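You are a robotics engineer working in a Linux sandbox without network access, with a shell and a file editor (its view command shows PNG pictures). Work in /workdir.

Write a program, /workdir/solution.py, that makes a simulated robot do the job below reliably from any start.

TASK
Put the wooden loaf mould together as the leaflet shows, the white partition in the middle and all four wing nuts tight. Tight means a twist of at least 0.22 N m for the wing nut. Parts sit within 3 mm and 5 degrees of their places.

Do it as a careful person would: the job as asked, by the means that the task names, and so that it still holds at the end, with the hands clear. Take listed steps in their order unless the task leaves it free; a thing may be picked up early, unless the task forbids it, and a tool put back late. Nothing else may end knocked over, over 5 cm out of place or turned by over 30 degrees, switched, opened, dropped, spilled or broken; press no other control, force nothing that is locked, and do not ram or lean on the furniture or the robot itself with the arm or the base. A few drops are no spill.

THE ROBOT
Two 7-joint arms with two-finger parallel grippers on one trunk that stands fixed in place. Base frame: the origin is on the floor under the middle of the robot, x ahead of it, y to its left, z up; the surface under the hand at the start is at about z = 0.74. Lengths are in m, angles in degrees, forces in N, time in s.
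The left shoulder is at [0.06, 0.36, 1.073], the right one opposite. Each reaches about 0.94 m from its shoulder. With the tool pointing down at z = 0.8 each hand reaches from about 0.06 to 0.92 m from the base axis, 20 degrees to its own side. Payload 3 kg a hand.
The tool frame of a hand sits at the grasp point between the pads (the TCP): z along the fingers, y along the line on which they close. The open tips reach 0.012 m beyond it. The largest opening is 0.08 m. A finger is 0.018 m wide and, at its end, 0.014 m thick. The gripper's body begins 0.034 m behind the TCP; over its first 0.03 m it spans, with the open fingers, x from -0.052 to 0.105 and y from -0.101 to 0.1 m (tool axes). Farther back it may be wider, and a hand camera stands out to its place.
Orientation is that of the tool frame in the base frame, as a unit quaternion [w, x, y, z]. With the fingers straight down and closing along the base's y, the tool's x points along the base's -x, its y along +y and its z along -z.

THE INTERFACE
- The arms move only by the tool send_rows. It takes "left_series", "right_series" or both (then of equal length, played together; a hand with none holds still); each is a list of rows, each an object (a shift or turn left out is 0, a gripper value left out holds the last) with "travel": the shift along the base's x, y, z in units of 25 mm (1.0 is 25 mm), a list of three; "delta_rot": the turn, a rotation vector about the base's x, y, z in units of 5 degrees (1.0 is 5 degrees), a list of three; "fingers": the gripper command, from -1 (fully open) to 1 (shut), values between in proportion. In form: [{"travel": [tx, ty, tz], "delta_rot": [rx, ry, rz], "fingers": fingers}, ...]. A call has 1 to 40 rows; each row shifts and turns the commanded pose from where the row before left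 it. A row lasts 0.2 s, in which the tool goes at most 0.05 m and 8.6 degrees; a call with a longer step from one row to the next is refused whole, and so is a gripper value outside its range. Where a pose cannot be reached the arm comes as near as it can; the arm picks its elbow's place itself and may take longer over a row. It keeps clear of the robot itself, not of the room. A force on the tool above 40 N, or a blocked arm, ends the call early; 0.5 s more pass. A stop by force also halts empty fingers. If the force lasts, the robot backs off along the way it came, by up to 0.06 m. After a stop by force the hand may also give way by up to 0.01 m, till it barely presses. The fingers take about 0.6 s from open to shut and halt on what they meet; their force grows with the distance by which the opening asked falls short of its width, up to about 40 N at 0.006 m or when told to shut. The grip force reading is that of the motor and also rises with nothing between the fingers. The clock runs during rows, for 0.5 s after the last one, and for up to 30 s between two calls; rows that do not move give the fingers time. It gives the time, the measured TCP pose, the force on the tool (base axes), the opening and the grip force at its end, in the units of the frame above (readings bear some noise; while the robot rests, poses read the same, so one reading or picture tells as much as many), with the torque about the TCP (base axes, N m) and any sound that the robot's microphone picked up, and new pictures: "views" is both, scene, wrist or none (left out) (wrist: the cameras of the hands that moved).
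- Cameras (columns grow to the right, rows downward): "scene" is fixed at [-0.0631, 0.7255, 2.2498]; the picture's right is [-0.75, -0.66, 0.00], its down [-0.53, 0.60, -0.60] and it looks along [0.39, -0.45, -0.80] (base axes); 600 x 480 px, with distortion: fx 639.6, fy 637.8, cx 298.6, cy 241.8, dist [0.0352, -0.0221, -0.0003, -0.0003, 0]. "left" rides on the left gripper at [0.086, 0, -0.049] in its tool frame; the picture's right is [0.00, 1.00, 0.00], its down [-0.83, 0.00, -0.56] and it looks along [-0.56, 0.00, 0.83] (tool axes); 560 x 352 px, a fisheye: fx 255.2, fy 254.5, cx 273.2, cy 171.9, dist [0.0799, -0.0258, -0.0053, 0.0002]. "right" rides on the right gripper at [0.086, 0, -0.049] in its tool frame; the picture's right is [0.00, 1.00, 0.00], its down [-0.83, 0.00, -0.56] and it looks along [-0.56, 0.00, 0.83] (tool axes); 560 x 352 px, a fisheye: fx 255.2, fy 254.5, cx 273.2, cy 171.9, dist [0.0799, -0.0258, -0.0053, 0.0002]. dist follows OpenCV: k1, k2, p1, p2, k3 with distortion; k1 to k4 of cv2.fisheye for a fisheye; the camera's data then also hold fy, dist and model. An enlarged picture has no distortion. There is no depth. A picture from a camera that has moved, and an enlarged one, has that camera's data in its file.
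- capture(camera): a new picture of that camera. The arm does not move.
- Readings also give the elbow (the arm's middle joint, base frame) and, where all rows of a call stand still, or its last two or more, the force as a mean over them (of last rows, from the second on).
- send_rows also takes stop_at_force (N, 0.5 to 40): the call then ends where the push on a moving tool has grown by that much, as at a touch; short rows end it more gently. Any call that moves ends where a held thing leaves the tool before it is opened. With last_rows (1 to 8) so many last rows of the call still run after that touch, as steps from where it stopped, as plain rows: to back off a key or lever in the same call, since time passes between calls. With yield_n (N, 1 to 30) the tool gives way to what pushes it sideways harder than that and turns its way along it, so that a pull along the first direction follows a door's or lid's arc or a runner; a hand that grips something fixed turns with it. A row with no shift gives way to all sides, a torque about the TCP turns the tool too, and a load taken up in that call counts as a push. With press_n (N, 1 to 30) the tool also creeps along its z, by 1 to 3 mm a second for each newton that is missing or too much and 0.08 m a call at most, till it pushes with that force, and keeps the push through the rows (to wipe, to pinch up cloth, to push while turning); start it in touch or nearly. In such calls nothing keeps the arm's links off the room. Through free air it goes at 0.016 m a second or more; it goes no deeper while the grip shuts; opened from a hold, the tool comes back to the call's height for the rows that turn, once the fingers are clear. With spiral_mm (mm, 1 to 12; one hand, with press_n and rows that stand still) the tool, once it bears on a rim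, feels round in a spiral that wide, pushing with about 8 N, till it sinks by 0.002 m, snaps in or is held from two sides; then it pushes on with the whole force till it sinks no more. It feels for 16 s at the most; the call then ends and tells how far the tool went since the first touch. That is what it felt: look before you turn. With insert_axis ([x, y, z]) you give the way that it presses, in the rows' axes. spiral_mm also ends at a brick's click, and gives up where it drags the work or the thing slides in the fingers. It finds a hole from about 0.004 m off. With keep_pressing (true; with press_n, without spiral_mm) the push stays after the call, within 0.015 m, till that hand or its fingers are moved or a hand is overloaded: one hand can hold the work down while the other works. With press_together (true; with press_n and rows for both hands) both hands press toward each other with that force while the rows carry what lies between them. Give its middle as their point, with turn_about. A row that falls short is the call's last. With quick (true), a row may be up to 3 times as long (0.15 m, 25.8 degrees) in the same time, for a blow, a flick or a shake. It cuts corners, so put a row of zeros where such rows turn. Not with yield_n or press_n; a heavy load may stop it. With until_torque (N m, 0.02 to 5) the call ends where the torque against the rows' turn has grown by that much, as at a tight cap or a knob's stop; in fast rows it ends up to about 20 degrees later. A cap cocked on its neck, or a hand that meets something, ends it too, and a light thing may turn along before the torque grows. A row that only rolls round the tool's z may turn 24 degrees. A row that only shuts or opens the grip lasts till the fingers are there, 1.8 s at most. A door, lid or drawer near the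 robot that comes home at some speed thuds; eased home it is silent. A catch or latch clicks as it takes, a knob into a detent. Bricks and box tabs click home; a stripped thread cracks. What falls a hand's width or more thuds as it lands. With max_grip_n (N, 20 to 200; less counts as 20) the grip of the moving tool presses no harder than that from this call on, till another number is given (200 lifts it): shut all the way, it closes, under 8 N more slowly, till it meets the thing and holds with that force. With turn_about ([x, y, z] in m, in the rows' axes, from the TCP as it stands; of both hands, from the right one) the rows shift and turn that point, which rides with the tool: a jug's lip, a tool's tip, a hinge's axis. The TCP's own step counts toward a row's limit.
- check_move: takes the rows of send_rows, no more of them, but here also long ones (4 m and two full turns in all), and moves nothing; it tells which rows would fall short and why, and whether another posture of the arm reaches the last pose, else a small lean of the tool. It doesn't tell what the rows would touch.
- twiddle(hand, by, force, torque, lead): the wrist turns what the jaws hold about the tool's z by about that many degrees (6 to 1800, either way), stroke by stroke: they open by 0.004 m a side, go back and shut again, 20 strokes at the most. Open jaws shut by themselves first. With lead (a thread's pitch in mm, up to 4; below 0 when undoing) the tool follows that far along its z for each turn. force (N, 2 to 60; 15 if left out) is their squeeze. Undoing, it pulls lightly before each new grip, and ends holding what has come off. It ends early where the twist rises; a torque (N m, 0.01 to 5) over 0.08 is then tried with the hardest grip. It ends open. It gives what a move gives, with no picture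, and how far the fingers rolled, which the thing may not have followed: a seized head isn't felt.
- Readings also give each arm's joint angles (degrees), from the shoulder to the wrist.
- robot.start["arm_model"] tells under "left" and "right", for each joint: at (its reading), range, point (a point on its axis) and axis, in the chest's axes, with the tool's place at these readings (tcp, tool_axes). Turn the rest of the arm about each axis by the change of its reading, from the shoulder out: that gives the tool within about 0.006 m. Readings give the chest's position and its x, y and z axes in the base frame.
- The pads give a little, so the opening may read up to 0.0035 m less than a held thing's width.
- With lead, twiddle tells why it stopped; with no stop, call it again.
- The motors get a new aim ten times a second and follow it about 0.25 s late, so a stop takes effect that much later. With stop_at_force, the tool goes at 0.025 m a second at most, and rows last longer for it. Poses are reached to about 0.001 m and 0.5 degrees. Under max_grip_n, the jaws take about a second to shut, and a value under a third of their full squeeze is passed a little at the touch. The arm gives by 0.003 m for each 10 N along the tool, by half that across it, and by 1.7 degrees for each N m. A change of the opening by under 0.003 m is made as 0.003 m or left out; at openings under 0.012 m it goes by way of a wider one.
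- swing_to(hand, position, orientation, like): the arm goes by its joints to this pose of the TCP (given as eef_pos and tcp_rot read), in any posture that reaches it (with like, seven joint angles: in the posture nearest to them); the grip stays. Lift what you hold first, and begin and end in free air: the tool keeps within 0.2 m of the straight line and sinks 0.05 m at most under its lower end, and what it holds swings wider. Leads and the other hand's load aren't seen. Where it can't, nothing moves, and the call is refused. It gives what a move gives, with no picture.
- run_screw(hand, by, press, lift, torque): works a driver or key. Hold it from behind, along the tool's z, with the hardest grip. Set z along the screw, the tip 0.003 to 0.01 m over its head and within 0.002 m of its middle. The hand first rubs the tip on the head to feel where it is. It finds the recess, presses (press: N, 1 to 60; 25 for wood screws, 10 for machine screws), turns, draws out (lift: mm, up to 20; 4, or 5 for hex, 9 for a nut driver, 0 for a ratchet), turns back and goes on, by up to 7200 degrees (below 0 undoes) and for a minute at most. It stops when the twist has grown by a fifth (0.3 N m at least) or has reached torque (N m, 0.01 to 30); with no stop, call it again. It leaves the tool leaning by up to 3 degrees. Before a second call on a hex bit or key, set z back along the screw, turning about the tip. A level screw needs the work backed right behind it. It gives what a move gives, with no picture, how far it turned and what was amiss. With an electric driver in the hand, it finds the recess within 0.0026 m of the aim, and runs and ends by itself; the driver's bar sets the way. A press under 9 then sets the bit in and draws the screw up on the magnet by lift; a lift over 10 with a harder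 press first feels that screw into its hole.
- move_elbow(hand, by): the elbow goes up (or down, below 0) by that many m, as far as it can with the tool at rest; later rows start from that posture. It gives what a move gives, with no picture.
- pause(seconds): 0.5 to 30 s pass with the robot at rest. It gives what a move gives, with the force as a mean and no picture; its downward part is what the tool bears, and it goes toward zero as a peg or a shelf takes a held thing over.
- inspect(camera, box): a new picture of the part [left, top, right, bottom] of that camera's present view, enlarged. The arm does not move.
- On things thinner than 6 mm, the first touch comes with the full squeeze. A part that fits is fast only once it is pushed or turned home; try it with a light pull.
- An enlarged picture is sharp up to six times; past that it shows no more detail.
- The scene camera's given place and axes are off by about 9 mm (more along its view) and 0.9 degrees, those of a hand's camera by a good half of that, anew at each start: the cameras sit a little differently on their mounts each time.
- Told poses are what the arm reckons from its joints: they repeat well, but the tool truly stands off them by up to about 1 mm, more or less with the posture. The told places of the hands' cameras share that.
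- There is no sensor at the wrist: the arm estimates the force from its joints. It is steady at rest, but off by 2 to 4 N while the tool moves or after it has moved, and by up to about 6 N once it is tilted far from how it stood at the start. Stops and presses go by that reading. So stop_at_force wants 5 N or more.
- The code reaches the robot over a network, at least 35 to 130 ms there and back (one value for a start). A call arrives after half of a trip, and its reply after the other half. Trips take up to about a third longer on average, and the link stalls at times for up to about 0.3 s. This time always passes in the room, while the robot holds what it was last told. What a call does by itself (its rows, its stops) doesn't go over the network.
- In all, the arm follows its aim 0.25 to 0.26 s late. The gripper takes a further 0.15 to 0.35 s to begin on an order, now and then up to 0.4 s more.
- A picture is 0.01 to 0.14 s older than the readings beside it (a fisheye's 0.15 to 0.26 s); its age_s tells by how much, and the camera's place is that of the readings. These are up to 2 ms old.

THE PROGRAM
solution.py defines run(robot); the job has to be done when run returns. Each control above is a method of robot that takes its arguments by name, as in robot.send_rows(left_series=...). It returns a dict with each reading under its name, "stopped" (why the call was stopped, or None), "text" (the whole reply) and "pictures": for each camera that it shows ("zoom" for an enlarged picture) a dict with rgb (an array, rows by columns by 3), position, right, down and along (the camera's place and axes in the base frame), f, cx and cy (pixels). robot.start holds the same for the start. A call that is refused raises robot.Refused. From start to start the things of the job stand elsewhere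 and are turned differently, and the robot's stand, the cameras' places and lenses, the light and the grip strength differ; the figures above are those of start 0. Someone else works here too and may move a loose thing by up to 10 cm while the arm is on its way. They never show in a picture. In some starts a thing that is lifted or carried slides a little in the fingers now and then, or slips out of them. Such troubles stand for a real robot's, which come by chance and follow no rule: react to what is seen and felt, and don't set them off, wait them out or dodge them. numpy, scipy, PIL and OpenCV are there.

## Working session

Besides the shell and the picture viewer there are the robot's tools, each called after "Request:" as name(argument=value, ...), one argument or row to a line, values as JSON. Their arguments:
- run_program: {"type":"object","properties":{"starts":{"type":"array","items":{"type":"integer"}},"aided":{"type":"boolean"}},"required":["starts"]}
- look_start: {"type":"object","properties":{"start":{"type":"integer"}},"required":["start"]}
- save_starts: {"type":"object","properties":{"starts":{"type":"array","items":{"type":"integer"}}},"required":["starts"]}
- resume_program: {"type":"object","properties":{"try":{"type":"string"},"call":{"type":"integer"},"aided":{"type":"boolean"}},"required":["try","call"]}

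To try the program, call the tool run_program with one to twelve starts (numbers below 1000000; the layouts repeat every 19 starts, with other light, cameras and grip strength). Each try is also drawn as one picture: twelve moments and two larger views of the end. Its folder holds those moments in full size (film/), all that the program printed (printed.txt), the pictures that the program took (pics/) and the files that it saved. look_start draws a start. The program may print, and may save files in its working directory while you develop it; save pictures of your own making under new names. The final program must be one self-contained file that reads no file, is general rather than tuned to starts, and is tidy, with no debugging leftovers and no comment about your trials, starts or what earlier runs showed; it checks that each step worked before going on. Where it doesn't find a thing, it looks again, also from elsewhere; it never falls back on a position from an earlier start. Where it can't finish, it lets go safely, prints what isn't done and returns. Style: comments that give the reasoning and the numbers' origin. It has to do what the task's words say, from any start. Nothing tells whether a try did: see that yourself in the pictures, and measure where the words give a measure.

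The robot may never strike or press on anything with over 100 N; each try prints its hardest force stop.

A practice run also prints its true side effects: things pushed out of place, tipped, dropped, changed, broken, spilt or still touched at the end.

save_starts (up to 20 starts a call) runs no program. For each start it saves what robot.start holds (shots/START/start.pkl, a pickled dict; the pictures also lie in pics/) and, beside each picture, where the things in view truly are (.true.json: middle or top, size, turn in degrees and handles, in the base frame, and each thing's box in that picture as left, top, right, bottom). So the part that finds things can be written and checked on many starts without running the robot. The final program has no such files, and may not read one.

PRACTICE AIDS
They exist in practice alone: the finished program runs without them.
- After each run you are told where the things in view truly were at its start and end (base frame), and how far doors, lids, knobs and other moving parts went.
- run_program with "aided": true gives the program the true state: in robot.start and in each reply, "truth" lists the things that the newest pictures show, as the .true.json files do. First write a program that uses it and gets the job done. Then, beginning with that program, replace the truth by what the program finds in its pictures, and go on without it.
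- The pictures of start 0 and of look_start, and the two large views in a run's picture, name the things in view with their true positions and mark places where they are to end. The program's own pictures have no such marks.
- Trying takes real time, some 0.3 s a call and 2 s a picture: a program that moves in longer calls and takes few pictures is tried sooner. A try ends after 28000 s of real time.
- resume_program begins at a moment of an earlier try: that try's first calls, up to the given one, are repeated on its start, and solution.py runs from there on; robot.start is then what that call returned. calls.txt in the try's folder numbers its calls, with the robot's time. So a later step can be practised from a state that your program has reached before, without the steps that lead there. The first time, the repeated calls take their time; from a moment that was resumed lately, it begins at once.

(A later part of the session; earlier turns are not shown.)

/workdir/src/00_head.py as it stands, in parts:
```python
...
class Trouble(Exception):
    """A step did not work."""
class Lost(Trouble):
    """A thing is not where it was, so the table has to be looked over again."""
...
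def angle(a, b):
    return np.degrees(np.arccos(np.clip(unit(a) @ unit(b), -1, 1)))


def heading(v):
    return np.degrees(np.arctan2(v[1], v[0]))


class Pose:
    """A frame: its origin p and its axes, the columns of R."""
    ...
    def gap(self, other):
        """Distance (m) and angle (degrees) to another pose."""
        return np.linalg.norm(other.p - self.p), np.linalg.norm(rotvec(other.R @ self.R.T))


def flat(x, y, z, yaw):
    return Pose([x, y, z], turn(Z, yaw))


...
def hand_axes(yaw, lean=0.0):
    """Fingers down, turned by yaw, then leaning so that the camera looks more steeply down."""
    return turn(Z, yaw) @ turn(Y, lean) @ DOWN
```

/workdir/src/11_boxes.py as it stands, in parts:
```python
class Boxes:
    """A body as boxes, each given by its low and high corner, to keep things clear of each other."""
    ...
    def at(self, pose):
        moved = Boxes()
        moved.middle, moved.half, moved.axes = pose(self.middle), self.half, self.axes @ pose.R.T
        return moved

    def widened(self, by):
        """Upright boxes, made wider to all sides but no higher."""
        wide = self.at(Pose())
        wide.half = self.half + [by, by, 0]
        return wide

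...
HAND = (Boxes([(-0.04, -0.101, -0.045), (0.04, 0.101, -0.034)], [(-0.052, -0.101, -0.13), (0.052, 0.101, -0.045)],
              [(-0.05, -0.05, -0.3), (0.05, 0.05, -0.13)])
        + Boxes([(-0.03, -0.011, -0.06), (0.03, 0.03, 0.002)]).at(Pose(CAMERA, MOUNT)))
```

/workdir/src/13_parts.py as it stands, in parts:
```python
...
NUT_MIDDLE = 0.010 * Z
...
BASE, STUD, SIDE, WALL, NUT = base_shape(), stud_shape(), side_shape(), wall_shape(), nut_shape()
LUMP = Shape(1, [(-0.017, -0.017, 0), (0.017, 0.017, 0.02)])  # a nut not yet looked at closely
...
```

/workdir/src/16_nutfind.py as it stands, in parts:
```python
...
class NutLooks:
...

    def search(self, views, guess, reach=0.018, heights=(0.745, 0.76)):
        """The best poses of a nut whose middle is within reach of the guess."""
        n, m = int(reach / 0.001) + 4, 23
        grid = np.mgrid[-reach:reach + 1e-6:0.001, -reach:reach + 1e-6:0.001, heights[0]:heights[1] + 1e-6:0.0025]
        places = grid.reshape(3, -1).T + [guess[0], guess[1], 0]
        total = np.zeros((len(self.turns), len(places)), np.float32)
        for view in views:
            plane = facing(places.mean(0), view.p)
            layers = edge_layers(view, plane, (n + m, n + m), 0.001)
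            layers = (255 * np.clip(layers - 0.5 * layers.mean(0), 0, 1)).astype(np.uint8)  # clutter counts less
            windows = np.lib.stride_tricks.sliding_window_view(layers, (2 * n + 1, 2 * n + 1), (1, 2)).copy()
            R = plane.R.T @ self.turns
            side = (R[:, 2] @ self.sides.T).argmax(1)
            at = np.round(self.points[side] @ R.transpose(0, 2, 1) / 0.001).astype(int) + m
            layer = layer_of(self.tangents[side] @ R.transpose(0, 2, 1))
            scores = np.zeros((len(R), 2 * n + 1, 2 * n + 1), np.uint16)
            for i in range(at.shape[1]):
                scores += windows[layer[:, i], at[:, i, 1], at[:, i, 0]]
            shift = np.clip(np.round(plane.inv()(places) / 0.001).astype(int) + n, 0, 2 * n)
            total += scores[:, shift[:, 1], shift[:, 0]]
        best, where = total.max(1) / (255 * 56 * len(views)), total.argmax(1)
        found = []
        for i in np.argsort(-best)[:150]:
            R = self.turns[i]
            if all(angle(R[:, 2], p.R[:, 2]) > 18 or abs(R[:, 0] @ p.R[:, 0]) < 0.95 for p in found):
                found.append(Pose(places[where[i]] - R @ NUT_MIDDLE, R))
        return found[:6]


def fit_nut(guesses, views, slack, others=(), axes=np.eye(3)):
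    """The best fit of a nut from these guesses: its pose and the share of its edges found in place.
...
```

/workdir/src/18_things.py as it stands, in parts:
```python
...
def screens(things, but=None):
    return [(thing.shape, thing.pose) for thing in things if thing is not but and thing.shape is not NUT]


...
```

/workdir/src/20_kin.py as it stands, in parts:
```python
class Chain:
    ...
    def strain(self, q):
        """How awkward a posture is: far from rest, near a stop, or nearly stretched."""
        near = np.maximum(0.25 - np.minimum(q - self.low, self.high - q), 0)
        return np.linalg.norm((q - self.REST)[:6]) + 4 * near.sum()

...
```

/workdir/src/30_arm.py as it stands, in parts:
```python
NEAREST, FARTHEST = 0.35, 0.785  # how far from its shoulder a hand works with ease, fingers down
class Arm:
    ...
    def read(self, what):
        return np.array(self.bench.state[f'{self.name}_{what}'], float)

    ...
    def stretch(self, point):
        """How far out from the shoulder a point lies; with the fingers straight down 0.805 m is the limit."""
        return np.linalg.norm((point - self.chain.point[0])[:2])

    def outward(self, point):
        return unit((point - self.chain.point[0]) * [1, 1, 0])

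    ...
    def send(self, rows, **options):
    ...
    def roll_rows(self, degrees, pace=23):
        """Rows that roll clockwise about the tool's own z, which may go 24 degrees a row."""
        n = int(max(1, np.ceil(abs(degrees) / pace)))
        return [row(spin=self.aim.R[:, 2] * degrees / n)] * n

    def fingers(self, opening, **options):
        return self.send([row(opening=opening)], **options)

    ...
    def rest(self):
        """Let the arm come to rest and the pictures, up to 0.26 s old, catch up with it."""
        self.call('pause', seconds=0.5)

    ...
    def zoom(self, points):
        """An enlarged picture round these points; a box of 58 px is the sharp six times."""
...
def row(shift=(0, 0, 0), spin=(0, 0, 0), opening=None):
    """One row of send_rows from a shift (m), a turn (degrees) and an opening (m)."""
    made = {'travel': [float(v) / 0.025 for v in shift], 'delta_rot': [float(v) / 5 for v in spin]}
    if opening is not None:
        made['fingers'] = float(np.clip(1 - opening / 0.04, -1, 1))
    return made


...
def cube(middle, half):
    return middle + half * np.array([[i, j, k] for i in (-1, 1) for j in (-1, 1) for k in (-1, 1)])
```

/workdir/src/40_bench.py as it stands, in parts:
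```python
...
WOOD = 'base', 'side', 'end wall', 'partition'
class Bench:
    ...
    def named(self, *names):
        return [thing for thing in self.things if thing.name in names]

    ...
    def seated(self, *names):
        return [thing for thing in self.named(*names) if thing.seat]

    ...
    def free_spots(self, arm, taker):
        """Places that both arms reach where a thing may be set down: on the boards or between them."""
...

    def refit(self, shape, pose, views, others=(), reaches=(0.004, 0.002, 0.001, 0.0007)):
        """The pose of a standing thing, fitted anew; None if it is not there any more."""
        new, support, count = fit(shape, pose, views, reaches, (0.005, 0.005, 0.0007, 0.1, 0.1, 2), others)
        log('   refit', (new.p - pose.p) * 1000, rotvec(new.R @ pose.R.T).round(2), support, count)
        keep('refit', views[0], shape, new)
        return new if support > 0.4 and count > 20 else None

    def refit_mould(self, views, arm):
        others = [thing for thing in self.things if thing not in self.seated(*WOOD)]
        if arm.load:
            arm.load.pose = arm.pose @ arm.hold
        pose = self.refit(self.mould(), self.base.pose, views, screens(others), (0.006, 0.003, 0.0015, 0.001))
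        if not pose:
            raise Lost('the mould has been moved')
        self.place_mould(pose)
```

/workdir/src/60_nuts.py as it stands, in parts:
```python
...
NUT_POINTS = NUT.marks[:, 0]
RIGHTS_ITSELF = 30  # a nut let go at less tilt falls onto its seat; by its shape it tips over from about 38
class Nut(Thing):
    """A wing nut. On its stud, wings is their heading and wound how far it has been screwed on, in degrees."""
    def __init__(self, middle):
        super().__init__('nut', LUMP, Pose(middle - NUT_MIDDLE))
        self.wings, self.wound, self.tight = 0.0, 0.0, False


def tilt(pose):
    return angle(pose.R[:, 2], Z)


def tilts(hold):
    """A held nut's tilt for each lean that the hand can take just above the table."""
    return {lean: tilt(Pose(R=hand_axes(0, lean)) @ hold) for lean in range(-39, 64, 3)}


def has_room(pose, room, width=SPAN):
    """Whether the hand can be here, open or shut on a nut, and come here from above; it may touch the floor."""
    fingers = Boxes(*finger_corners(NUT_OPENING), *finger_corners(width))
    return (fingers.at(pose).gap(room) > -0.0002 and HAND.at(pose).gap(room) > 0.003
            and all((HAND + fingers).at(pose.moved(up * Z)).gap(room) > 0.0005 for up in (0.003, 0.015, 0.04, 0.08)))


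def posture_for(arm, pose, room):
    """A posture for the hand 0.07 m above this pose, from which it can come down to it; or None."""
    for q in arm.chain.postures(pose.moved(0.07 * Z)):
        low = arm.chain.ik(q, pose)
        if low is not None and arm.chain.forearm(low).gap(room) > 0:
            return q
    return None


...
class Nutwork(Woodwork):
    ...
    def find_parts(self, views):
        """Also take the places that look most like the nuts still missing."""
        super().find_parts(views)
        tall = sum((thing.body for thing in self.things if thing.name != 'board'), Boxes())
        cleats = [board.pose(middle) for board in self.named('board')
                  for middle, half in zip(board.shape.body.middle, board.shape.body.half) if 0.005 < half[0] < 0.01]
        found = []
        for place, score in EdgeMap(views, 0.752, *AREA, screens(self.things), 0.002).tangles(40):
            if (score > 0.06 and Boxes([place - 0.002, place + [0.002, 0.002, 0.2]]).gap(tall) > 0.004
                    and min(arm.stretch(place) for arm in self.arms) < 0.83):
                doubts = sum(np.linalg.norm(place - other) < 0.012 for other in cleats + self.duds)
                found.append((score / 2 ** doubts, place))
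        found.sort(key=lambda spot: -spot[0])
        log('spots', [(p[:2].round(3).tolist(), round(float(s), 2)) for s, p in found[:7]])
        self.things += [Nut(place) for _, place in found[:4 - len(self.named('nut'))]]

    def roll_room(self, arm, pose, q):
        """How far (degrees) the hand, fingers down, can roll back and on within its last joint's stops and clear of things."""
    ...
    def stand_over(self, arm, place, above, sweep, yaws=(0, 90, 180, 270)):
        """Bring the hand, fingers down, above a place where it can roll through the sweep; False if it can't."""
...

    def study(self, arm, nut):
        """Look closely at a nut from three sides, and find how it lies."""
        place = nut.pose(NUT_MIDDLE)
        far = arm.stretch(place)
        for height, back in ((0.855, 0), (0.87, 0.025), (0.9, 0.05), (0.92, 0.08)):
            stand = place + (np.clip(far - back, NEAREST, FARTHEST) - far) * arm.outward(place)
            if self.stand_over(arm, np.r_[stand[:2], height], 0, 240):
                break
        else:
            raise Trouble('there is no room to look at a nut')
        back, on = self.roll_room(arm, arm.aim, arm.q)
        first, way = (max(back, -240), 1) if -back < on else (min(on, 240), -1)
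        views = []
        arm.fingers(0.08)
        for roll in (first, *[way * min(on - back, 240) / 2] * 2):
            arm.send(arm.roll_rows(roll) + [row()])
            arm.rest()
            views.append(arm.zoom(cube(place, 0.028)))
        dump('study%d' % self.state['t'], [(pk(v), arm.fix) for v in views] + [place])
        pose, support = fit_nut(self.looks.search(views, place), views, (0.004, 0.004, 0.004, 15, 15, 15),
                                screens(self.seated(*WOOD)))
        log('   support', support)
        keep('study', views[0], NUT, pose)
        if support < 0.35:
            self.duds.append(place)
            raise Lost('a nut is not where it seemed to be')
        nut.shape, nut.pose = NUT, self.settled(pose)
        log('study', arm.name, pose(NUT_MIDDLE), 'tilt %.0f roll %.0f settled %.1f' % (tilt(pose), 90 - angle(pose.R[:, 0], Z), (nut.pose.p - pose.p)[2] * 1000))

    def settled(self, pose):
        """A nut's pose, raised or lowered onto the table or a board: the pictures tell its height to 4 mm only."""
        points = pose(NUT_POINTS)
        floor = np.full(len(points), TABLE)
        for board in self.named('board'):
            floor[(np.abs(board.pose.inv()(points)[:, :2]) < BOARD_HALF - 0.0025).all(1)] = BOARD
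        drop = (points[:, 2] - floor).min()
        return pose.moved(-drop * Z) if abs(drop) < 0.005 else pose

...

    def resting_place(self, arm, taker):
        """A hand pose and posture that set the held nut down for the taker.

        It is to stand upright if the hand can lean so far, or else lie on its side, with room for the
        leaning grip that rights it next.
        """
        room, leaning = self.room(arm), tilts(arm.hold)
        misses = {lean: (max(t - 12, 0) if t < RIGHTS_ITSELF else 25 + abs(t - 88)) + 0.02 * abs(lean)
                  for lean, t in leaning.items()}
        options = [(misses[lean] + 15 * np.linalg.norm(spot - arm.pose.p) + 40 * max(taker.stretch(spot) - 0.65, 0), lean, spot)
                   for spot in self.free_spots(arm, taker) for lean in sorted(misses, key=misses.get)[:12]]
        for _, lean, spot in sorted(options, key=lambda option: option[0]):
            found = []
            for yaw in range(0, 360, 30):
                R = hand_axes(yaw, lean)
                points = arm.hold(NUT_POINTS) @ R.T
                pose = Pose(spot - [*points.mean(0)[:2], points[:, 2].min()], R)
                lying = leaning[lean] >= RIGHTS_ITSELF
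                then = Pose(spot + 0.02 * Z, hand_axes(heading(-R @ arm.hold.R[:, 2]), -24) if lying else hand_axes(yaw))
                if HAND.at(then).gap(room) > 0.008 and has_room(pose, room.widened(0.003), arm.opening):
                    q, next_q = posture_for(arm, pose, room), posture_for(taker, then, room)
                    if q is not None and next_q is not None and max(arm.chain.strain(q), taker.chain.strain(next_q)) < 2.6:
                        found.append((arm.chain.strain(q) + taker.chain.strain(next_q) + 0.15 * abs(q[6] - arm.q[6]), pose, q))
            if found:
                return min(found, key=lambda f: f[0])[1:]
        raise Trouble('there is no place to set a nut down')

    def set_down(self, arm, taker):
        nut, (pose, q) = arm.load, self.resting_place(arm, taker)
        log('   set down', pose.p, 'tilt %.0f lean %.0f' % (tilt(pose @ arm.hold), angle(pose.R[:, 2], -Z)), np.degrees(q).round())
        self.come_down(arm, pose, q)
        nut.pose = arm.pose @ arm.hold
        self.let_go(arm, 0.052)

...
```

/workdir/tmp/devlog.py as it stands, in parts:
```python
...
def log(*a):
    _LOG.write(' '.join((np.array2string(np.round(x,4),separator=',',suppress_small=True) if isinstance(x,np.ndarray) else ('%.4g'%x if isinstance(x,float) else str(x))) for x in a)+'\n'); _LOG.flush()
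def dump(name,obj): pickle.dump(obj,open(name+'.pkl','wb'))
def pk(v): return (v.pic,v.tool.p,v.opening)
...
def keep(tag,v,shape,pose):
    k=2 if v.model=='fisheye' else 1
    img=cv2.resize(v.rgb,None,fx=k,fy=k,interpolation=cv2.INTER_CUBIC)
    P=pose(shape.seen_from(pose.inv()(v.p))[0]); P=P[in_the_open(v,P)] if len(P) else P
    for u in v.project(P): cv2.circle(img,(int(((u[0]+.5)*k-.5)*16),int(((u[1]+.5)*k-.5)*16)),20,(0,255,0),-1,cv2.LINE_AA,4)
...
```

```bash
cd /workdir; cat src/50_wood.py
```

```text
GRIP_DEPTH = 0.013  # the TCP below a part's top: the pads bear fully, and the camera still sees the top
SEATS = {'side': [flat(0, s * STUD_Y, BASE_TOP - TABLE, 90 + 90 * s) for s in (-1, 1)],  # the grooves face inward
         'end wall': [flat(s * GROOVE_X, 0, BASE_TOP - TABLE, 90) for s in (-1, 1)],
         'partition': [flat(0, 0, BASE_TOP - TABLE, 90)],
         'nut': [Pose([x, y, SIDE_TOP - TABLE]) for x, y, _ in STUDS]}


def half_width(part):
    return part.shape.body.half[0, 1]


class Woodwork(Bench):
    """Putting the sides and the walls in."""
    drawn = np.zeros(3)  # how far the mould has been slid

    def free_seats(self, name):
        return [seat for seat in SEATS[name] if not any(part.seat is seat for part in self.things)]

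    def grips(self, arm, part):
        """Ways to take a standing part from above: (cost, the part's pose in the tool frame, opening)."""
        room, found = self.room(arm, part), []
        for along in (0, 0.02, -0.02, 0.04, -0.04) if part.shape is SIDE else (0, 0.015, -0.015):
            for yaw in (0, 180):
                hold = Pose([along, 0, HEIGHT - GRIP_DEPTH], hand_axes(yaw)).inv()
                grip = part.pose @ hold.inv()
                for spare in (0.008, 0.005, 0.003, 0.002):
                    opening = 2 * (half_width(part) + spare)
                    if min(arm.body(grip.moved(up * Z), opening).gap(room) for up in (0, 0.02, 0.05)) > 0.002:
                        found.append((30 * abs(along) + 50 * (0.008 - spare), hold, opening))
                        break
        return found

    def best_way(self, part, place):
        """The easiest way to bring a part to a place: (cost, arm, hold, opening, place); the arm is None for none."""
        found = [(99, None, None, None, place)]
        for arm in self.arms:
            for cost, hold, opening in self.grips(arm, part):
                for end in both_ways([place]) if part.shape is WALL else [place]:
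                    hands = [(pose @ hold.inv()).moved(0.1 * Z) for pose in (part.pose, end)]
                    if max(arm.stretch(hand.p) for hand in hands) < FARTHEST + 0.01:
                        strains = [min(map(arm.chain.strain, arm.chain.postures(hand)), default=10) for hand in hands]
                        found.append((cost + sum(s * s for s in strains), arm, hold, opening, end))
        return min(found, key=lambda way: way[0])

    def put_next(self, name):
        """Pair the loose parts of a kind with the free seats, and put in the easiest of them."""
        parts, seats = self.loose(name), self.free_seats(name)
        ways = {(part, seat): self.best_way(part, self.base.pose @ seat) for part in parts for seat in seats}
        order = min(permutations(seats), key=lambda order: sum(ways[pair][0] for pair in zip(parts, order)))
        part, seat = min(zip(parts, order), key=lambda pair: ways[pair][0])
        cost, arm, hold, opening, place = ways[part, seat]
        log(name, arm and arm.name, hold and hold.p, opening, cost)
        if arm:
            self.take(arm, part, hold, opening)
            self.put_side(arm, seat) if name == 'side' else self.put_wall(arm, seat, place)
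            part.seat = seat
            self.place_mould(self.base.pose)
            return
        # No arm reaches both the part and its seat, so one hands it to the other by way of the table.
        _, arm, hold, opening, _ = self.best_way(part, part.pose)
        if not arm:
            raise Trouble(f'no hand can take the {name}')
        self.take(arm, part, hold, opening)
        self.put_aside(arm, min(self.arms, key=lambda one: one.stretch(place.p)))

    def check_hold(self, arm, view):
        """Measure how the part sits in the fingers; they leave it free only in the plane of their pads."""
        part = arm.load
        fits = []
        for slid in [0 * X] + [turn(Y, a) @ X * far for far in (0.005, 0.011) for a in range(0, 360, 60)]:
            fits.append(fit(part.shape, arm.pose @ arm.hold.moved(slid), [view], (0.004, 0.002, 0.001, 0.0005),
                            (0.003, 0.0003, 0.003, 0.4, 3, 0.4), axes=arm.pose.R))
            if fits[0][1] > 0.6:
                break
        pose, support, count = max(fits, key=lambda f: f[1])
        hold = arm.pose.inv() @ pose
        grip = arm.hold.inv().p
        log('   hold', (hold(grip) - arm.hold(grip)) * 1000, rotvec(hold.R @ arm.hold.R.T).round(2), support, count, 'op', arm.opening, len(fits))
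        keep('hold', view, part.shape, pose)
        way, swing = hold.gap(arm.hold)
        if support > 0.4:
            arm.hold = hold if way > 0.002 or swing > 1.5 else arm.hold.toward(hold, 0.5)
        part.pose = arm.pose @ arm.hold

    def grasp(self, arm, part, hold, opening):
        """Look at a standing part once more, and shut the fingers on it."""
        arm.travel((part.pose @ hold.inv()).moved(0.09 * Z))
        arm.fingers(0.08)
        pose = self.refit(part.shape, part.pose, [arm.look()], screens(self.things, part))
        if not pose:
            raise Lost(f'the {part.name} has been moved')
        part.pose = pose
        grip = pose @ hold.inv()
        arm.fingers(opening)
        arm.line(grip.moved((GRIP_DEPTH + 0.018) * Z), step=0.02, still=0)
        if arm.line(grip, step=0.005, stop_at_force=10):
            raise Lost(f'the fingers met something on the way to the {part.name}')
        arm.fingers(0, max_grip_n=200)
        st(arm, 'shut')
        if abs(arm.opening - 2 * half_width(part)) > 0.004:
            raise Lost(f'the {part.name} was missed')

    def take(self, arm, part, hold, opening):
        """Lift a standing part clear of its cleats."""
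        self.grasp(arm, part, hold, opening)
        arm.load, arm.hold = part, hold
        arm.shift(0.035 * Z, step=0.01)
        self.check_hold(arm, arm.look())

    def let_go(self, arm, opening=None, up=0.06):
        arm.load = None
        arm.fingers(opening or arm.opening + 0.012)
        arm.shift(up * Z, step=0.015)

    def put_aside(self, arm, taker):
        """Stand the held part on a free spot."""
        part, room = arm.load, self.room(arm).widened(0.02)
        was = heading((arm.pose @ arm.hold).R[:, 0])
        for spot in sorted(self.free_spots(arm, taker), key=lambda spot: np.linalg.norm(spot - arm.pose.p)):
            for yaw in (0, 30, -30, 60, -60, 90):
                place = flat(*spot, was + yaw)
                hand = place @ arm.hold.inv()
                if arm.body(hand.moved(0.002 * Z), arm.opening + 0.012).gap(room) > 0 and arm.chain.postures(hand):
                    arm.travel(hand.moved(0.05 * Z))
                    arm.line(hand.moved(0.015 * Z), step=0.02)
                    arm.line(hand.moved(-0.005 * Z), step=0.004, stop_at_force=8)
                    part.pose = place
                    return self.let_go(arm)
        raise Trouble(f'there is no place to put the {part.name} down')

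    def push_home(self, arm, goal, forces, jammed):
        """Push the held part down to the hand's goal; True once it is there. Above jammed, force is no use."""
        for force in forces:
            stopped = arm.line(goal.moved(-0.006 * Z), step=0.005, stop_at_force=force, still=0)
            short = arm.pose.p[2] - goal.p[2]
            st(arm, 'push %.1f' % (short * 1000), stopped and stopped[:20])
            if not 0.004 < short < jammed:
                break
        return short < 0.004

    def put_side(self, arm, seat):
        """Lower the held side over its two studs."""
        above = STUD_TOP - BASE_TOP + 0.006
        outward = self.base.pose.R @ unit(seat.p * Y)
        for _ in range(3):
            # The held side hides what is under it, so the base is looked at from beside it.
            over, room = (self.base.pose @ seat @ arm.hold.inv()).moved((above + 0.015) * Z), self.room(arm)
            stands = [over.moved(out * outward + back * over.R[:, 0]) for out in (0.075, -0.15) for back in (0.05, 0)]
            arm.travel(next((pose for pose in stands if arm.stretch(pose.p) < FARTHEST and arm.chain.postures(pose)
                             and arm.body(pose).gap(room) > 0.015), over))
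            view = arm.look()
            self.check_hold(arm, view)
            self.refit_mould([view], arm)
            goal = self.base.pose @ seat @ arm.hold.inv()
            arm.line(goal.moved((above + 0.01) * Z), goal.moved(above * Z))
            if self.push_home(arm, goal, (8, 18), above - 0.012):
                # Out against its studs, the side leaves the walls the most room; the base gives a little.
                arm.shift(0.002 * outward, step=0.001)
                self.base.pose = self.base.pose.moved(0.001 * outward)
                return self.let_go(arm)
            arm.line(goal.moved((above + 0.015) * Z), step=0.01)
        raise Trouble('a side does not go onto its studs')

    def put_wall(self, arm, seat, place):
        """Slide the held wall down its grooves."""
        for _ in range(3):
            # From beside its place, the held wall leaves both grooves' mouths in view.
            aside = self.base.pose.R[:, 0] * (-0.026 if seat.p[0] > 0 else 0.026)
            arm.travel((place @ arm.hold.inv()).moved((HEIGHT + 0.024) * Z + aside))
            view = arm.look()
            self.check_hold(arm, view)
            self.refit_mould([view], arm)
            ends = []
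            for side in self.named('side'):
                mouth, others = np.array([side.seat.inv()(seat.p)[0], 0.009, HEIGHT]), screens(self.things, side)
                pose = self.refit(SIDE, side.pose, [view], others) or side.pose
                close = arm.zoom(cube(pose(mouth), 0.022))
                old = pose
                pose, support, count = fit(SIDE, pose, [close], (0.001, 0.0005, 0.0003), (0.002, 0.002, 0.0002, 0.05, 0.05, 0.3), others)
                log('   groove', (pose(mouth) - old(mouth)) * 1000, support, count)
                keep('groove', close, SIDE, pose)
                ends.append(pose(mouth))
            along = (ends[1] - ends[0]) * np.sign((ends[1] - ends[0]) @ place.R[:, 0])
            place = flat(*np.mean(ends, 0) - HEIGHT * Z, heading(along))
            if self.slot_in(arm, place):
                return self.let_go(arm)
            arm.shift((place.p[2] + HEIGHT + 0.02 - (arm.pose @ arm.hold).p[2]) * Z, step=0.01)
        raise Trouble('a wall does not go into its grooves')

    def slot_in(self, arm, place):
        """Bring a wall into its grooves; True once it is down.

        A groove is only 1 mm wider than the wall. So the wall goes in leaning, with one lower edge first,
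        and that edge is pushed against the grooves' flanks: the loose mould gives way and lines up with it.
        """
        side = -np.sign(place.R[:, 1] @ arm.outward(place.p))  # it leans toward the shoulder

        def hand(out, up, lean):
            """With the lower edge so far beyond the flank and above the grooves' mouths (mm)."""
            heel = Pose([0, side * (5.5 + out) / 1000, HEIGHT + up / 1000], turn(X, -side * lean))
            return place @ heel @ Pose([0, -side * WALL_HALF[1], 0]) @ arm.hold.inv()

        arm.line(hand(-3, 14, 15), hand(-3, 5, 15))
        for step in ((-3, -1.8, 15), (1.5, -3, 15), (2.5, -5, 7), (3, -9, 0)):
            if arm.line(hand(*step), step=0.0015, spin=2.5, still=0, stop_at_force=16):
                st(arm, 'slot %s stopped' % (step,))
                return False
        self.place_mould(self.base.pose.moved(side * 0.002 * place.R[:, 1]))
        return self.push_home(arm, hand(2, -1000 * HEIGHT, 0), (10, 20), HEIGHT)

    def best_shift(self):
        """The shift of the mould after which the hands can work best at all four studs; None if they can now."""
        mould = self.mould().body.at(self.base.pose)
        others = sum((thing.body for thing in self.things if not thing.seat), Boxes())
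        leaflet = sum((thing.body for thing in self.named('leaflet')), Boxes())

        def want(shift):
            """How much reach is missing, or room for the hand, which sweeps 0.125 m round a stud."""
            return max(max(min(arm.stretch(top) for arm in self.arms) - FARTHEST + 0.012,
                           0.14 - rod(top + 0.04 * Z, top + 0.15 * Z, 0.001).gap(leaflet, 0.14))
                       for top in self.base.pose(STUDS) + shift)

        need = min(mould.gap(others) - 0.001, 0.008)
        shifts = [far * turn(Z, a) @ X for far in (0.015, 0.03, 0.043) for a in range(0, 360, 10)]
        shifts = [shift for shift in shifts if np.linalg.norm(self.drawn + shift) < 0.044  # no thing is to go 5 cm
                  and all(mould.at(Pose(t * shift)).gap(others) > need for t in (0.5, 1))]
        best = min(shifts + [0 * X], key=lambda shift: want(shift) + 0.1 * np.linalg.norm(shift))
        log('want', want(0 * X), want(best), best)
        return best if want(0 * X) - want(best) > 0.004 else None

    def draw_near(self):
        """Slide the mould by one of its sides to where the hands can work at all four studs."""
        shift = self.best_shift()
        if shift is None:
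            return
        ways = [(self.best_way(side, side.pose), side) for side in self.seated('side')]
        (_, arm, hold, opening, _), side = min(ways, key=lambda way: way[0][0])
        if arm:
            self.grasp(arm, side, hold, opening)
            start = arm.pose.p
            arm.shift(shift, step=0.004, stop_at_force=20)
            self.drawn = self.drawn + arm.pose.p - start
            self.place_mould(self.base.pose.moved((arm.pose.p - start) * [1, 1, 0]))
            self.let_go(arm)
            self.refit_mould([arm.look()], arm)
```

```bash
cd /workdir; cat tmp/lg.sh; ls runs | tail -8; ls runs/020_start29 | head -80; grep -n -m3 -E "CHECKPOINT" runs/020_start29/log.txt; sed -n '/CHECKPOINT nuts2/,$p' runs/020_start29/log.txt | cut -c1-210 | head -120
```

```text
#!/bin/bash
# compact log: tmp/lg.sh RUNDIR [from-pattern]
grep -v '^   \[k\|^  File\|^    [a-z~^]\|^     *[~^]\|^Traceback\|   travel t\|^found\|^   in place\|^   find ' runs/$1/log.txt | sed -n "/${2:-.}/,\$p" | sed 's/ T \[[^]]*\]//' | cut -c1-170
016_start4
017_start10
018_start10
019_start10
020_start25
020_start29
020_start34
020_start4
calls.txt
film
film.png
hold1024.pkl
hold1291.pkl
hold1346.pkl
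hold436.pkl
hold491.pkl
hold772.pkl
hold828.pkl
hold971.pkl
k001_refit.jpg
k002_hold.jpg
k003_hold.jpg
k004_refit.jpg
k005_refit.jpg
k006_hold.jpg
k007_hold.jpg
k008_refit.jpg
k009_refit.jpg
k010_hold.jpg
k011_hold.jpg
k012_refit.jpg
k013_refit.jpg
k014_groove.jpg
k015_refit.jpg
k016_groove.jpg
k017_refit.jpg
k018_hold.jpg
k019_hold.jpg
k020_refit.jpg
k021_refit.jpg
k022_groove.jpg
k023_refit.jpg
k024_groove.jpg
k025_refit.jpg
k026_hold.jpg
k027_hold.jpg
k028_refit.jpg
k029_refit.jpg
k030_groove.jpg
k031_refit.jpg
k032_groove.jpg
k033_study.jpg
k034_nuthold.jpg
k035_study.jpg
k036_refit.jpg
k037_nuthold.jpg
k038_stud.jpg
k039_started.jpg
k040_done.jpg
k041_study.jpg
k042_nuthold.jpg
k043_study.jpg
k044_refit.jpg
k045_nuthold.jpg
k046_stud.jpg
k047_study.jpg
k048_nuthold.jpg
k049_study.jpg
k050_refit.jpg
k051_nuthold.jpg
k052_stud.jpg
k053_study.jpg
k054_study.jpg
k055_nuthold.jpg
k056_study.jpg
k057_refit.jpg
k058_nuthold.jpg
k059_stud.jpg
k060_study.jpg
k061_study.jpg
k062_study.jpg
k063_study.jpg
k064_study.jpg
k065_study.jpg
k066_study.jpg
k067_study.jpg
k068_study.jpg
log.txt
113:CHECKPOINT walls t 304.1
132:CHECKPOINT nuts2 t 388
299:CHECKPOINT nuts3 t 922.4
CHECKPOINT nuts2 t 388
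NUT [ 0.458,-0.16 , 0.742] [-0.118, 0.052, 0.083] right 388
   travel t 405.5 [ 0.458,-0.16 , 0.855] off 0.2 0.3 elbow 0.00 sunk -0.00 q7 -1 
   find [0.4, 0.44, 0.63, 0.64]
   support 0.647
   [k033]
study right [ 0.4554,-0.1617, 0.7459] tilt 98 roll 11 settled 0.2
   pick lean 40 cost 23 True [ 13., 12., 10.,148.,106., 28., 30.]
   travel t 425.1 [ 0.4535,-0.1674, 0.8253] off 0.4 0.2 elbow 0.01 sunk 0.00 q7 -1 
   down err [-0.0191, 0.7354,-0.2381] [-3.3,-0.7, 1.8] None
   pinched t=432.5 [ 0.4535,-0.1674, 0.7552] F [-2.5,-3. , 3. ] T [ 0.22,-0.28, 0.01] op 0.0347 q7 12 
   find [0.45, 0.48, 0.7, 0.73]
   nut hold [-5.56  ,-0.0678, 8.1445] [-0.2332,-0.0678,-0.1187] [0.2,0.7,0.5] tilt 98 0.7335 op 0.0344 False
   [k034]
   set down [ 0.4536,-0.3759, 0.7658] tilt 22 lean 36 [ -10.,  10.,  -3., 148.,  54.,  46.,-149.]
   travel t 443 [ 0.4536,-0.3759, 0.8358] off 0.6 0.4 elbow 0.01 sunk -0.00 q7 2 
   down err [ 0.4843,-0.7067,-0.24  ] [-3.4,-0.5, 2.3] None
   travel t 453.9 [ 0.4542,-0.3691, 0.855 ] off 0.2 0.3 elbow 0.00 sunk -0.00 q7 0 
   find [0.22, 0.25, 0.53, 0.53]
   support 0.5385
   [k035]
study right [ 0.4546,-0.373 , 0.7558] tilt 0 roll 0 settled 0.2
   travel t 469.2 [ 0.4546,-0.373 , 0.8352] off 0.8 0.4 elbow 0.01 sunk 0.00 q7 1 
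   down err [ 0.4285,-0.1129,-0.8   ] [-1. ,-0.3,-0.3] None
   pinched t=476.9 [ 0.4549,-0.3732, 0.7644] F [-0.8,-1.3, 0.1] T [ 0.2 ,-0.15, 0.16] op 0.0347 q7 84 
   travel t 484.4 [ 0.5678,-0.1412, 0.8755] off 0.5 0.3 elbow 0.06 sunk 0.01 q7 12 
   refit [-0.4009, 0.1212, 0.3674] [ 0.01,-0.01,-0.11] 0.535 402
   [k036]
   touch t=489.5 [ 0.5682,-0.1404, 0.8406] F [-1.1, 0.4,-1.4] T [ 0.  ,-0.22, 0.07] op 0.0347 q7 -2 stopped in row 10 (r
   pressed t=490.5 [ 0.5676,-0.1412, 0.8406] F [-1.4, 0.3, 1.5] T [ 0.  ,-0.22, 0.09] op 0.0347 q7 -2 
   find [0.74, 0.75, 0.76, 0.76]
   nut hold [ 0.3686,-0.0302, 2.5539] [ 0.0944,-0.0302,-1.0478] [0.2,0.9,0.2] tilt 1 0.7585 op 0.0347 False
   [k037]
   stud [0.759 ,0.4847,0.0078] 0.7123 28 [0.42, 0.5]
   [k038]
   over err [-0.172 , 0.3931,-0.1   ]
   touch t=497.5 [ 0.567 ,-0.1657, 0.8463] F [-1. , 0.2,-0.7] T [ 0. ,-0.4, 0.1] op 0.0347 q7 -5 stopped in row 7 (ri
   pressed t=498.5 [ 0.567 ,-0.1657, 0.8463] F [-1.6, 0.3, 1.6] T [ 0.  ,-0.33, 0.09] op 0.0347 q7 -5 
   height 5.7
   rolled back -195 t=501.7 [ 0.5669,-0.1674, 0.8459] F [-6.1,-2.8, 0.6] T [ 0.19,-0.35, 0.06] op 0.0115 q7 -181 
   rolled on 310 t=506.7 [ 0.5674,-0.1671, 0.8452] F [ 0.8,-5. , 1. ] T [ 0.21,-0.22,-0.01] op 0.0115 q7 99 
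   [k039]
   travel t 512.3 [ 0.5671,-0.1666, 0.87  ] off 0.5 0.1 elbow 0.01 sunk 0.00 q7 2 
   grip -89..-15 t=518.2 [ 0.5678,-0.1663, 0.8394] F [ 0.1,-1.5,-2.9] T [ 0.23,-0.19,-0.06] op 0.0328 q7 18 
   stroke 310 t=519.7 [ 0.5664,-0.1662, 0.8401] F [-1.1, 0.8,-3. ] T [-0.02,-0.13, 0.14] op 0.0129 q7 44 stopped in row 3 (right hand): the held thing left the tool;
      twist [0.05,0.06,0.04,0.06] q7 49 [-0.7, 0.6,-2.1] 0.0129
      twist [-0.06,-0.06,-0.07,-0.06] q7 53 [-1.6,-2.2,-2.8] 0.0129
      twist [-0.09,-0.09,-0.1 ,-0.09] q7 58 [-4.8,-3.5,-1.1] 0.0129
      twist [0.02,0.02,0.  ,0.01] q7 62 [-4. ,-4.4, 1.8] 0.0129
      twist [0.05,0.06,0.05,0.04] q7 67 [-3.8,-2.4,-1. ] 0.0129
      twist [0.09,0.09,0.09,0.07] q7 71 [-2.7,-3.3,-3.1] 0.0129
      twist [0.02,0.03,0.03,0.03] q7 71 [ 0.4,-1.8,-2.3] 0.0448
   grip -10..15 t=559.0 [ 0.5667,-0.1668, 0.84  ] F [-0.4,-3.9,-0.2] T [ 0.32,-0.01, 0.03] op 0.0129 q7 62 
   stroke 362 t=560.0 [ 0.5661,-0.1675, 0.8402] F [-2.8,-3.7,-0.5] T [ 0.17,-0.17,-0.07] op 0.0129 q7 85 
   grip -180..0 t=565.1 [ 0.5659,-0.1668, 0.8399] F [-3.1,-2.5,-0.9] T [ 0.22,-0.08,-0.07] op 0.0129 q7 -77 
   stroke 385 t=569.7 [ 0.5659,-0.1649, 0.8394] F [-2.3, 2. ,-2. ] T [ 0.24,-0.23,-0.02] op 0.0129 q7 85 
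   grip -180..0 t=574.8 [ 0.5667,-0.1662, 0.8403] F [-2.5,-2.1,-2.4] T [ 0.18,-0.33,-0.04] op 0.0126 q7 -77 
   stroke 547 t=577.4 [ 0.5664,-0.1658, 0.8401] F [-1.5, 0.9,-1. ] T [ 0.05,-0.26, 0.12] op 0.0126 q7 84 
   grip -180..0 t=582.9 [ 0.5668,-0.1665, 0.8401] F [ 0.4,-1.3, 0. ] T [ 0.19,-0.09,-0.05] op 0.0126 q7 -77 
   stroke 708 t=586.3 [ 0.5664,-0.1656, 0.84  ] F [-4.4, 1.8,-0.6] T [ 0.23,-0.29, 0.1 ] op 0.0126 q7 84 
   grip -180..0 t=591.6 [ 0.5668,-0.1661, 0.8405] F [-2.1,-1.6,-0.5] T [ 0.16,-0.31, 0.  ] op 0.0123 q7 -77 
   stroke 869 t=594.2 [ 0.5666,-0.1659, 0.8403] F [-1.5,-0.7,-0.5] T [ 0.11,-0.17,-0.11] op 0.0123 q7 84 
   grip -180..0 t=599.3 [ 0.5668,-0.1661, 0.8403] F [-1.6,-0.7,-1.3] T [ 0.2 ,-0.31,-0.01] op 0.0123 q7 -77 
   stroke 1030 t=603.1 [ 0.5666,-0.1657, 0.84  ] F [-1.4, 1.2, 0.5] T [ 0.01,-0.27, 0.14] op 0.0123 q7 83 
   grip -180..0 t=607.9 [ 0.5667,-0.1659, 0.8402] F [-1.6,-0.1,-3. ] T [-0.03,-0.24,-0.06] op 0.0123 q7 -78 
   stroke 1191 t=611.7 [ 0.5667,-0.1658, 0.84  ] F [-2.2,-1.4,-0.4] T [ 0.32,-0.38, 0.1 ] op 0.0120 q7 84 
   grip -180..0 t=617.0 [ 0.5666,-0.1657, 0.8404] F [-1.9,-0.6,-2.8] T [ 0.16,-0.42, 0.  ] op 0.0120 q7 -77 
   stroke 1352 t=624.0 [ 0.5668,-0.166 , 0.8403] F [-2.7,-1.2,-3.1] T [ 0.24,-0.25,-0.04] op 0.0120 q7 84 
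   grip -180..0 t=629.1 [ 0.5668,-0.1662, 0.84  ] F [-1.5,-2.3,-1.3] T [ 0.28,-0.3 , 0.05] op 0.0120 q7 -77 
   stroke 1513 t=637.3 [ 0.5664,-0.1656, 0.8398] F [-1.8,-1.7, 0.9] T [ 0.18,-0.22, 0.01] op 0.0118 q7 84 
   grip -180..0 t=642.6 [ 0.5667,-0.1659, 0.8403] F [-2.3,-0.4,-0.2] T [-0.08,-0.24, 0.18] op 0.0118 q7 -77 
   stroke 1674 t=649.2 [ 0.5666,-0.1658, 0.84  ] F [-0.4, 0.4, 0.4] T [-0.01,-0.27,-0.1 ] op 0.0118 q7 84 
   grip -180..0 t=654.5 [ 0.5665,-0.166 , 0.84  ] F [-1.6,-0.9,-2.6] T [ 0.11,-0.33, 0.18] op 0.0118 q7 -78 
   stroke 1835 t=661.1 [ 0.5664,-0.1658, 0.8398] F [-2.4,-1. ,-0.3] T [ 0.05,-0.34,-0.06] op 0.0118 q7 84 
   grip -180..0 t=665.9 [ 0.5665,-0.1662, 0.8404] F [-3. ,-0.4,-1.3] T [ 0.11,-0.46,-0.07] op 0.0115 q7 -77 
   stroke 1996 t=671.7 [ 0.5668,-0.1656, 0.8413] F [-0.8, 0.2,-2.6] T [ 0.09,-0.34,-0.04] op 0.0118 q7 -13 stopped in row 14 (right hand): the torque grew by the amoun
      twist [-0.01,-0.01,-0.01,-0.01] q7 -8 [0.1,0. ,0.9] 0.0118
      twist [-0.04,-0.04,-0.06,-0.06] q7 -4 [-0.8,-0.4, 1. ] 0.0115
      twist [-0.04,-0.04,-0.05,-0.03] q7 1 [-2.1,-0.2, 2.5] 0.0112
      twist [0.16,0.16,0.16,0.15] q7 5 [-1.9,-1.5, 2. ] 0.0112
      twist [0.1 ,0.09,0.09,0.1 ] q7 9 [-0.2, 0.5, 1.9] 0.0112
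      twist [0.16,0.16,0.14,0.15] q7 14 [-3.1,-1. , 1.4] 0.0112
      twist [0.13,0.14,0.12,0.06] q7 18 [-2.2,-1.4, 4.4] 0.0112
      twist [0.32,0.27,0.24,0.27] q7 23 [-3.1, 0.1, 2.5] 0.0112
      twist [0.3 ,0.3 ,0.27,0.27] q7 27 [-2.5,-0.3, 3. ] 0.0115
      twist [0.37,0.3 ,0.3 ,0.28] q7 32 [-4.3,-3.1, 5.7] 0.0115
      twist [0.4 ,0.37,0.36,0.33] q7 36 [-2.3, 0. , 2.8] 0.0115
      twist [0.43,0.42,0.39,0.39] q7 40 [-2.3,-0.5, 1.4] 0.0118
      twist [0.02,0.03,0.03,0.02] q7 41 [-3. ,-1.2,-0.7] 0.0445
TIGHT 5.873 740.2
   [k040]
NUT [ 0.532,-0.372, 0.742] [-0.118,-0.052, 0.083] right 741.4
   travel t 744.9 [ 0.532,-0.372, 0.855] off 1.1 0.5 elbow 0.02 sunk 0.00 q7 5 
   find [0.32, 0.44, 0.6, 0.63]
   support 0.6303
   [k041]
study right [ 0.533 ,-0.3769, 0.7518] tilt 117 roll 1 settled 0.1
   pick lean -31 cost 27 True [ -10.,  22.,   1., 127.,  28.,  56.,-151.]
   travel t 761.1 [ 0.5348,-0.3799, 0.8328] off 0.5 0.3 elbow 0.10 sunk 0.02 q7 16 
   down err [-0.2739, 0.342 ,-1.8972] [-1.5,-0.3,-2.4] None
   pinched t=768.6 [ 0.5346,-0.3797, 0.761 ] F [-1.4, 0.9,-1.9] T [ 0.02,-0.32, 0.04] op 0.0347 q7 -134 
   find [0.37, 0.43, 0.73, 0.73]
   nut hold [ 6.0411,-0.0289, 9.2444] [-0.6995,-0.0289, 0.1747] [-0. , 0.8,-0.5] tilt 116 0.7384 op 0.0347 False
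   [k042]
   set down [ 0.5066,-0.4312, 0.7626] tilt 28 lean 57 [-25., 26., -2.,128., 53., 71., 24.]
   travel t 778.4 [ 0.5066,-0.4312, 0.8326] off 0.4 0.4 elbow 0.02 sunk 0.00 q7 2 
   down err [ 0.3218,-0.2208,-0.5573] [ 0.2,-0.5, 0.3] None
   travel t 791 [ 0.5069,-0.4226, 0.855 ] off 0.1 0.2 elbow 0.01 sunk -0.00 q7 2 
   find [0.26, 0.28, 0.32, 0.57]
   support 0.5698
   [k043]
study right [ 0.507 ,-0.4279, 0.7561] tilt 1 roll 0 settled 0.0
   travel t 806.7 [ 0.507 ,-0.428 , 0.8352] off 0.1 0.3 elbow 0.03 sunk 0.00 q7 8 
   down err [-0.1348,-0.5392,-0.5   ] [-0.5,-2. ,-1.8] None
   pinched t=814.2 [ 0.507 ,-0.4282, 0.7638] F [-0.1,-2.4, 0.1] T [ 0.17,-0.18, 0.03] op 0.0347 q7 -85 
   travel t 821 [ 0.6718,-0.1433, 0.876 ] off 0.3 0.5 elbow 0.04 sunk 0.01 q7 8 
   refit [-0.6252,-0.5416, 0.4553] [ 0.01, 0.05,-0.04] 0.463 335
   [k044]
   touch t=826.3 [ 0.6715,-0.1443, 0.8406] F [-1.4,-1.6,-1.8] T [ 0.23,-0.32, 0.13] op 0.0347 q7 -82 stopped in row 10 (r
   pressed t=827.3 [ 0.6716,-0.1442, 0.8405] F [-1.6,-1.6, 0.7] T [ 0.22,-0.32, 0.13] op 0.0347 q7 -82 
```

```bash
cd /workdir; cp -r src tmp/src_020; python3 - <<'EOF'
import re
p='src/60_nuts.py'; s=open(p).read()

s=s.replace('''    """A wing nut. On its stud, wings is their heading and wound how far it has been screwed on, in degrees."""
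    def __init__(self, middle):
        super().__init__('nut', LUMP, Pose(middle - NUT_MIDDLE))
        self.wings, self.wound, self.tight = 0.0, 0.0, False
''','''    """A wing nut; wound is how far it has been screwed on, in degrees."""
    def __init__(self, middle, support=1.0):
        super().__init__('nut', LUMP, Pose(middle - NUT_MIDDLE), support)
        self.wound, self.tight = 0.0, False
''')
s=s.replace('''        self.things += [Nut(place) for _, place in found[:4 - len(self.named('nut'))]]''','''        self.things += [Nut(place, score) for score, place in found[:4 - len(self.named('nut'))]]''')

a=s.index('    def study(self, arm, nut):'); b=s.index('    def settled(self, pose):')
s=s[:a]+'''    def look_round(self, arm, place, guesses=()):
        """The pose of a nut near this place below the hand, from pictures of three sides; None if there is none."""
        back, on = self.roll_room(arm, arm.aim, arm.q)
        first, way = (max(back, -240), 1) if -back < on else (min(on, 240), -1)
        views = []
        arm.fingers(0.08)
        for roll in (first, *[way * min(on - back, 240) / 2] * 2):
            arm.send(arm.roll_rows(roll) + [row()])
            arm.rest()
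            views.append(arm.zoom(cube(place, 0.028)))
        dump('study%d' % self.state['t'], [(pk(v), arm.fix) for v in views] + [place])
        pose, support = fit_nut([*self.looks.search(views, place), *guesses], views, (0.004, 0.004, 0.004, 15, 15, 15),
                                screens(self.seated(*WOOD)))
        log('   support', support, (pose(NUT_MIDDLE) - place) * 1000, 'tilt %.0f' % tilt(pose))
        keep('study', views[0], NUT, pose)
        return pose if support > 0.35 else None

    def study(self, arm, nut):
        """Find how a loose nut lies."""
        place = nut.pose(NUT_MIDDLE)
        far = arm.stretch(place)
        for height, back in ((0.855, 0), (0.87, 0.025), (0.9, 0.05), (0.92, 0.08)):
            stand = place + (np.clip(far - back, NEAREST, FARTHEST) - far) * arm.outward(place)
            if self.stand_over(arm, np.r_[stand[:2], height], 0, 240):
                break
        else:
            raise Trouble('there is no room to look at a nut')
        pose = self.look_round(arm, place)
        if not pose:
            self.duds.append(place)
            raise Lost('a nut is not where it seemed to be')
        nut.shape, nut.pose, nut.support = NUT, self.settled(pose), 1.0
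        log('study', arm.name, pose(NUT_MIDDLE), 'tilt %.0f roll %.0f settled %.1f' % (tilt(pose), 90 - angle(pose.R[:, 0], Z), (nut.pose.p - pose.p)[2] * 1000))

'''+s[b:]

a=s.index('    def resting_place(self, arm, taker):'); b=s.index('    def set_down(self, arm, taker):')
s=s[:a]+'''    def resting_place(self, arm, taker):
        """A hand pose and posture that set the held nut down for the taker.

        It is to stand upright if the hand can lean so far, or else lie on its side, with room for the
        leaning grip that rights it next.
        """
        room, stances = self.room(arm), landings(arm.hold, arm.opening)
        options = [(cost + 15 * np.linalg.norm(spot - arm.pose.p) + 40 * max(taker.stretch(spot) - 0.65, 0), stance, spot)
                   for spot in self.free_spots(arm, taker) for cost, stance in stances[:5] + stances[5::4]]
        for _, stance, spot in sorted(options, key=lambda option: option[0]):
            found = []
            for yaw in range(0, 360, 30):
                pose = flat(*spot, yaw) @ stance
                nut = pose @ arm.hold
                then = Pose(spot + 0.02 * Z, hand_axes(heading(-nut.R[:, 2]), -24) if tilt(nut) >= RIGHTS_ITSELF else hand_axes(yaw))
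                if HAND.at(then).gap(room) > 0.008 and has_room(pose, room.widened(0.003), arm.opening):
                    q, next_q = posture_for(arm, pose, room), posture_for(taker, then, room)
                    if q is not None and next_q is not None and max(arm.chain.strain(q), taker.chain.strain(next_q)) < 2.6:
                        found.append((arm.chain.strain(q) + taker.chain.strain(next_q) + 0.15 * abs(q[6] - arm.q[6]), pose, q))
            if found:
                return min(found, key=lambda f: f[0])[1:]
        raise Trouble('there is no place to set a nut down')

'''+s[b:]

a=s.index('def posture_for(arm, pose, room):')
s=s[:a]+'''def landings(hold, width):
    """Hand poses that set a held nut on the floor at the origin, each with a cost; the best first.

    Where the fingers reach lower than the nut, it is let go from up to 4 mm above the floor.
    """
    floor, found = Boxes([(-1, -1, -1), (1, 1, 0)]), []
    for lean, left in tilts(hold).items():
        points = hold(NUT_POINTS) @ hand_axes(0, lean).T
        for drop in range(5):
            pose = Pose(-np.r_[points.mean(0)[:2], points[:, 2].min() - drop / 1000], hand_axes(0, lean))
            if has_room(pose, floor, width):
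                miss = max(left - 12, 0) if left < RIGHTS_ITSELF else 25 + abs(left - 88)
                found.append((miss + 3 * drop + 0.02 * abs(lean), pose))
                break
    return sorted(found, key=lambda landing: landing[0])


'''+s[a:]
open(p,'w').write(s)

p='src/16_nutfind.py'; s=open(p).read()
s=s.replace('''    def search(self, views, guess, reach=0.018, heights=(0.745, 0.76)):
        """The best poses of a nut whose middle is within reach of the guess."""
        n, m = int(reach / 0.001) + 4, 23
        grid = np.mgrid[-reach:reach + 1e-6:0.001, -reach:reach + 1e-6:0.001, heights[0]:heights[1] + 1e-6:0.0025]
        places = grid.reshape(3, -1).T + [guess[0], guess[1], 0]
''','''    def search(self, views, guess):
        """The best poses of a nut whose middle is within 18 mm of the guess, and 7.5 mm of its height."""
        n, m = 22, 23  # cells of 1 mm for that shift, seen aslant, and for the nut itself
        places = np.mgrid[-18:19, -18:19, -7.5:8:2.5].reshape(3, -1).T / 1000 + guess
''')
open(p,'w').write(s)

p='src/40_bench.py'; s=open(p).read()
s=s.replace('''    def refit(self, shape, pose, views, others=(), reaches=(0.004, 0.002, 0.001, 0.0007)):''','''    def refit(self, shape, pose, views, others=(), reaches=(0.004, 0.002, 0.001, 0.0007), least=0.4):''')
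s=s.replace("return new if support > 0.4 and count > 20 else None","return new if support > least and count > 20 else None")
s=s.replace("screens(others), (0.006, 0.003, 0.0015, 0.001))","screens(others), (0.006, 0.003, 0.0015, 0.001), 0.3)")
open(p,'w').write(s)
EOF
grep -n "def show\|place = " src/60_nuts.py
```

```text
157:        place = nut.pose(NUT_MIDDLE)
```

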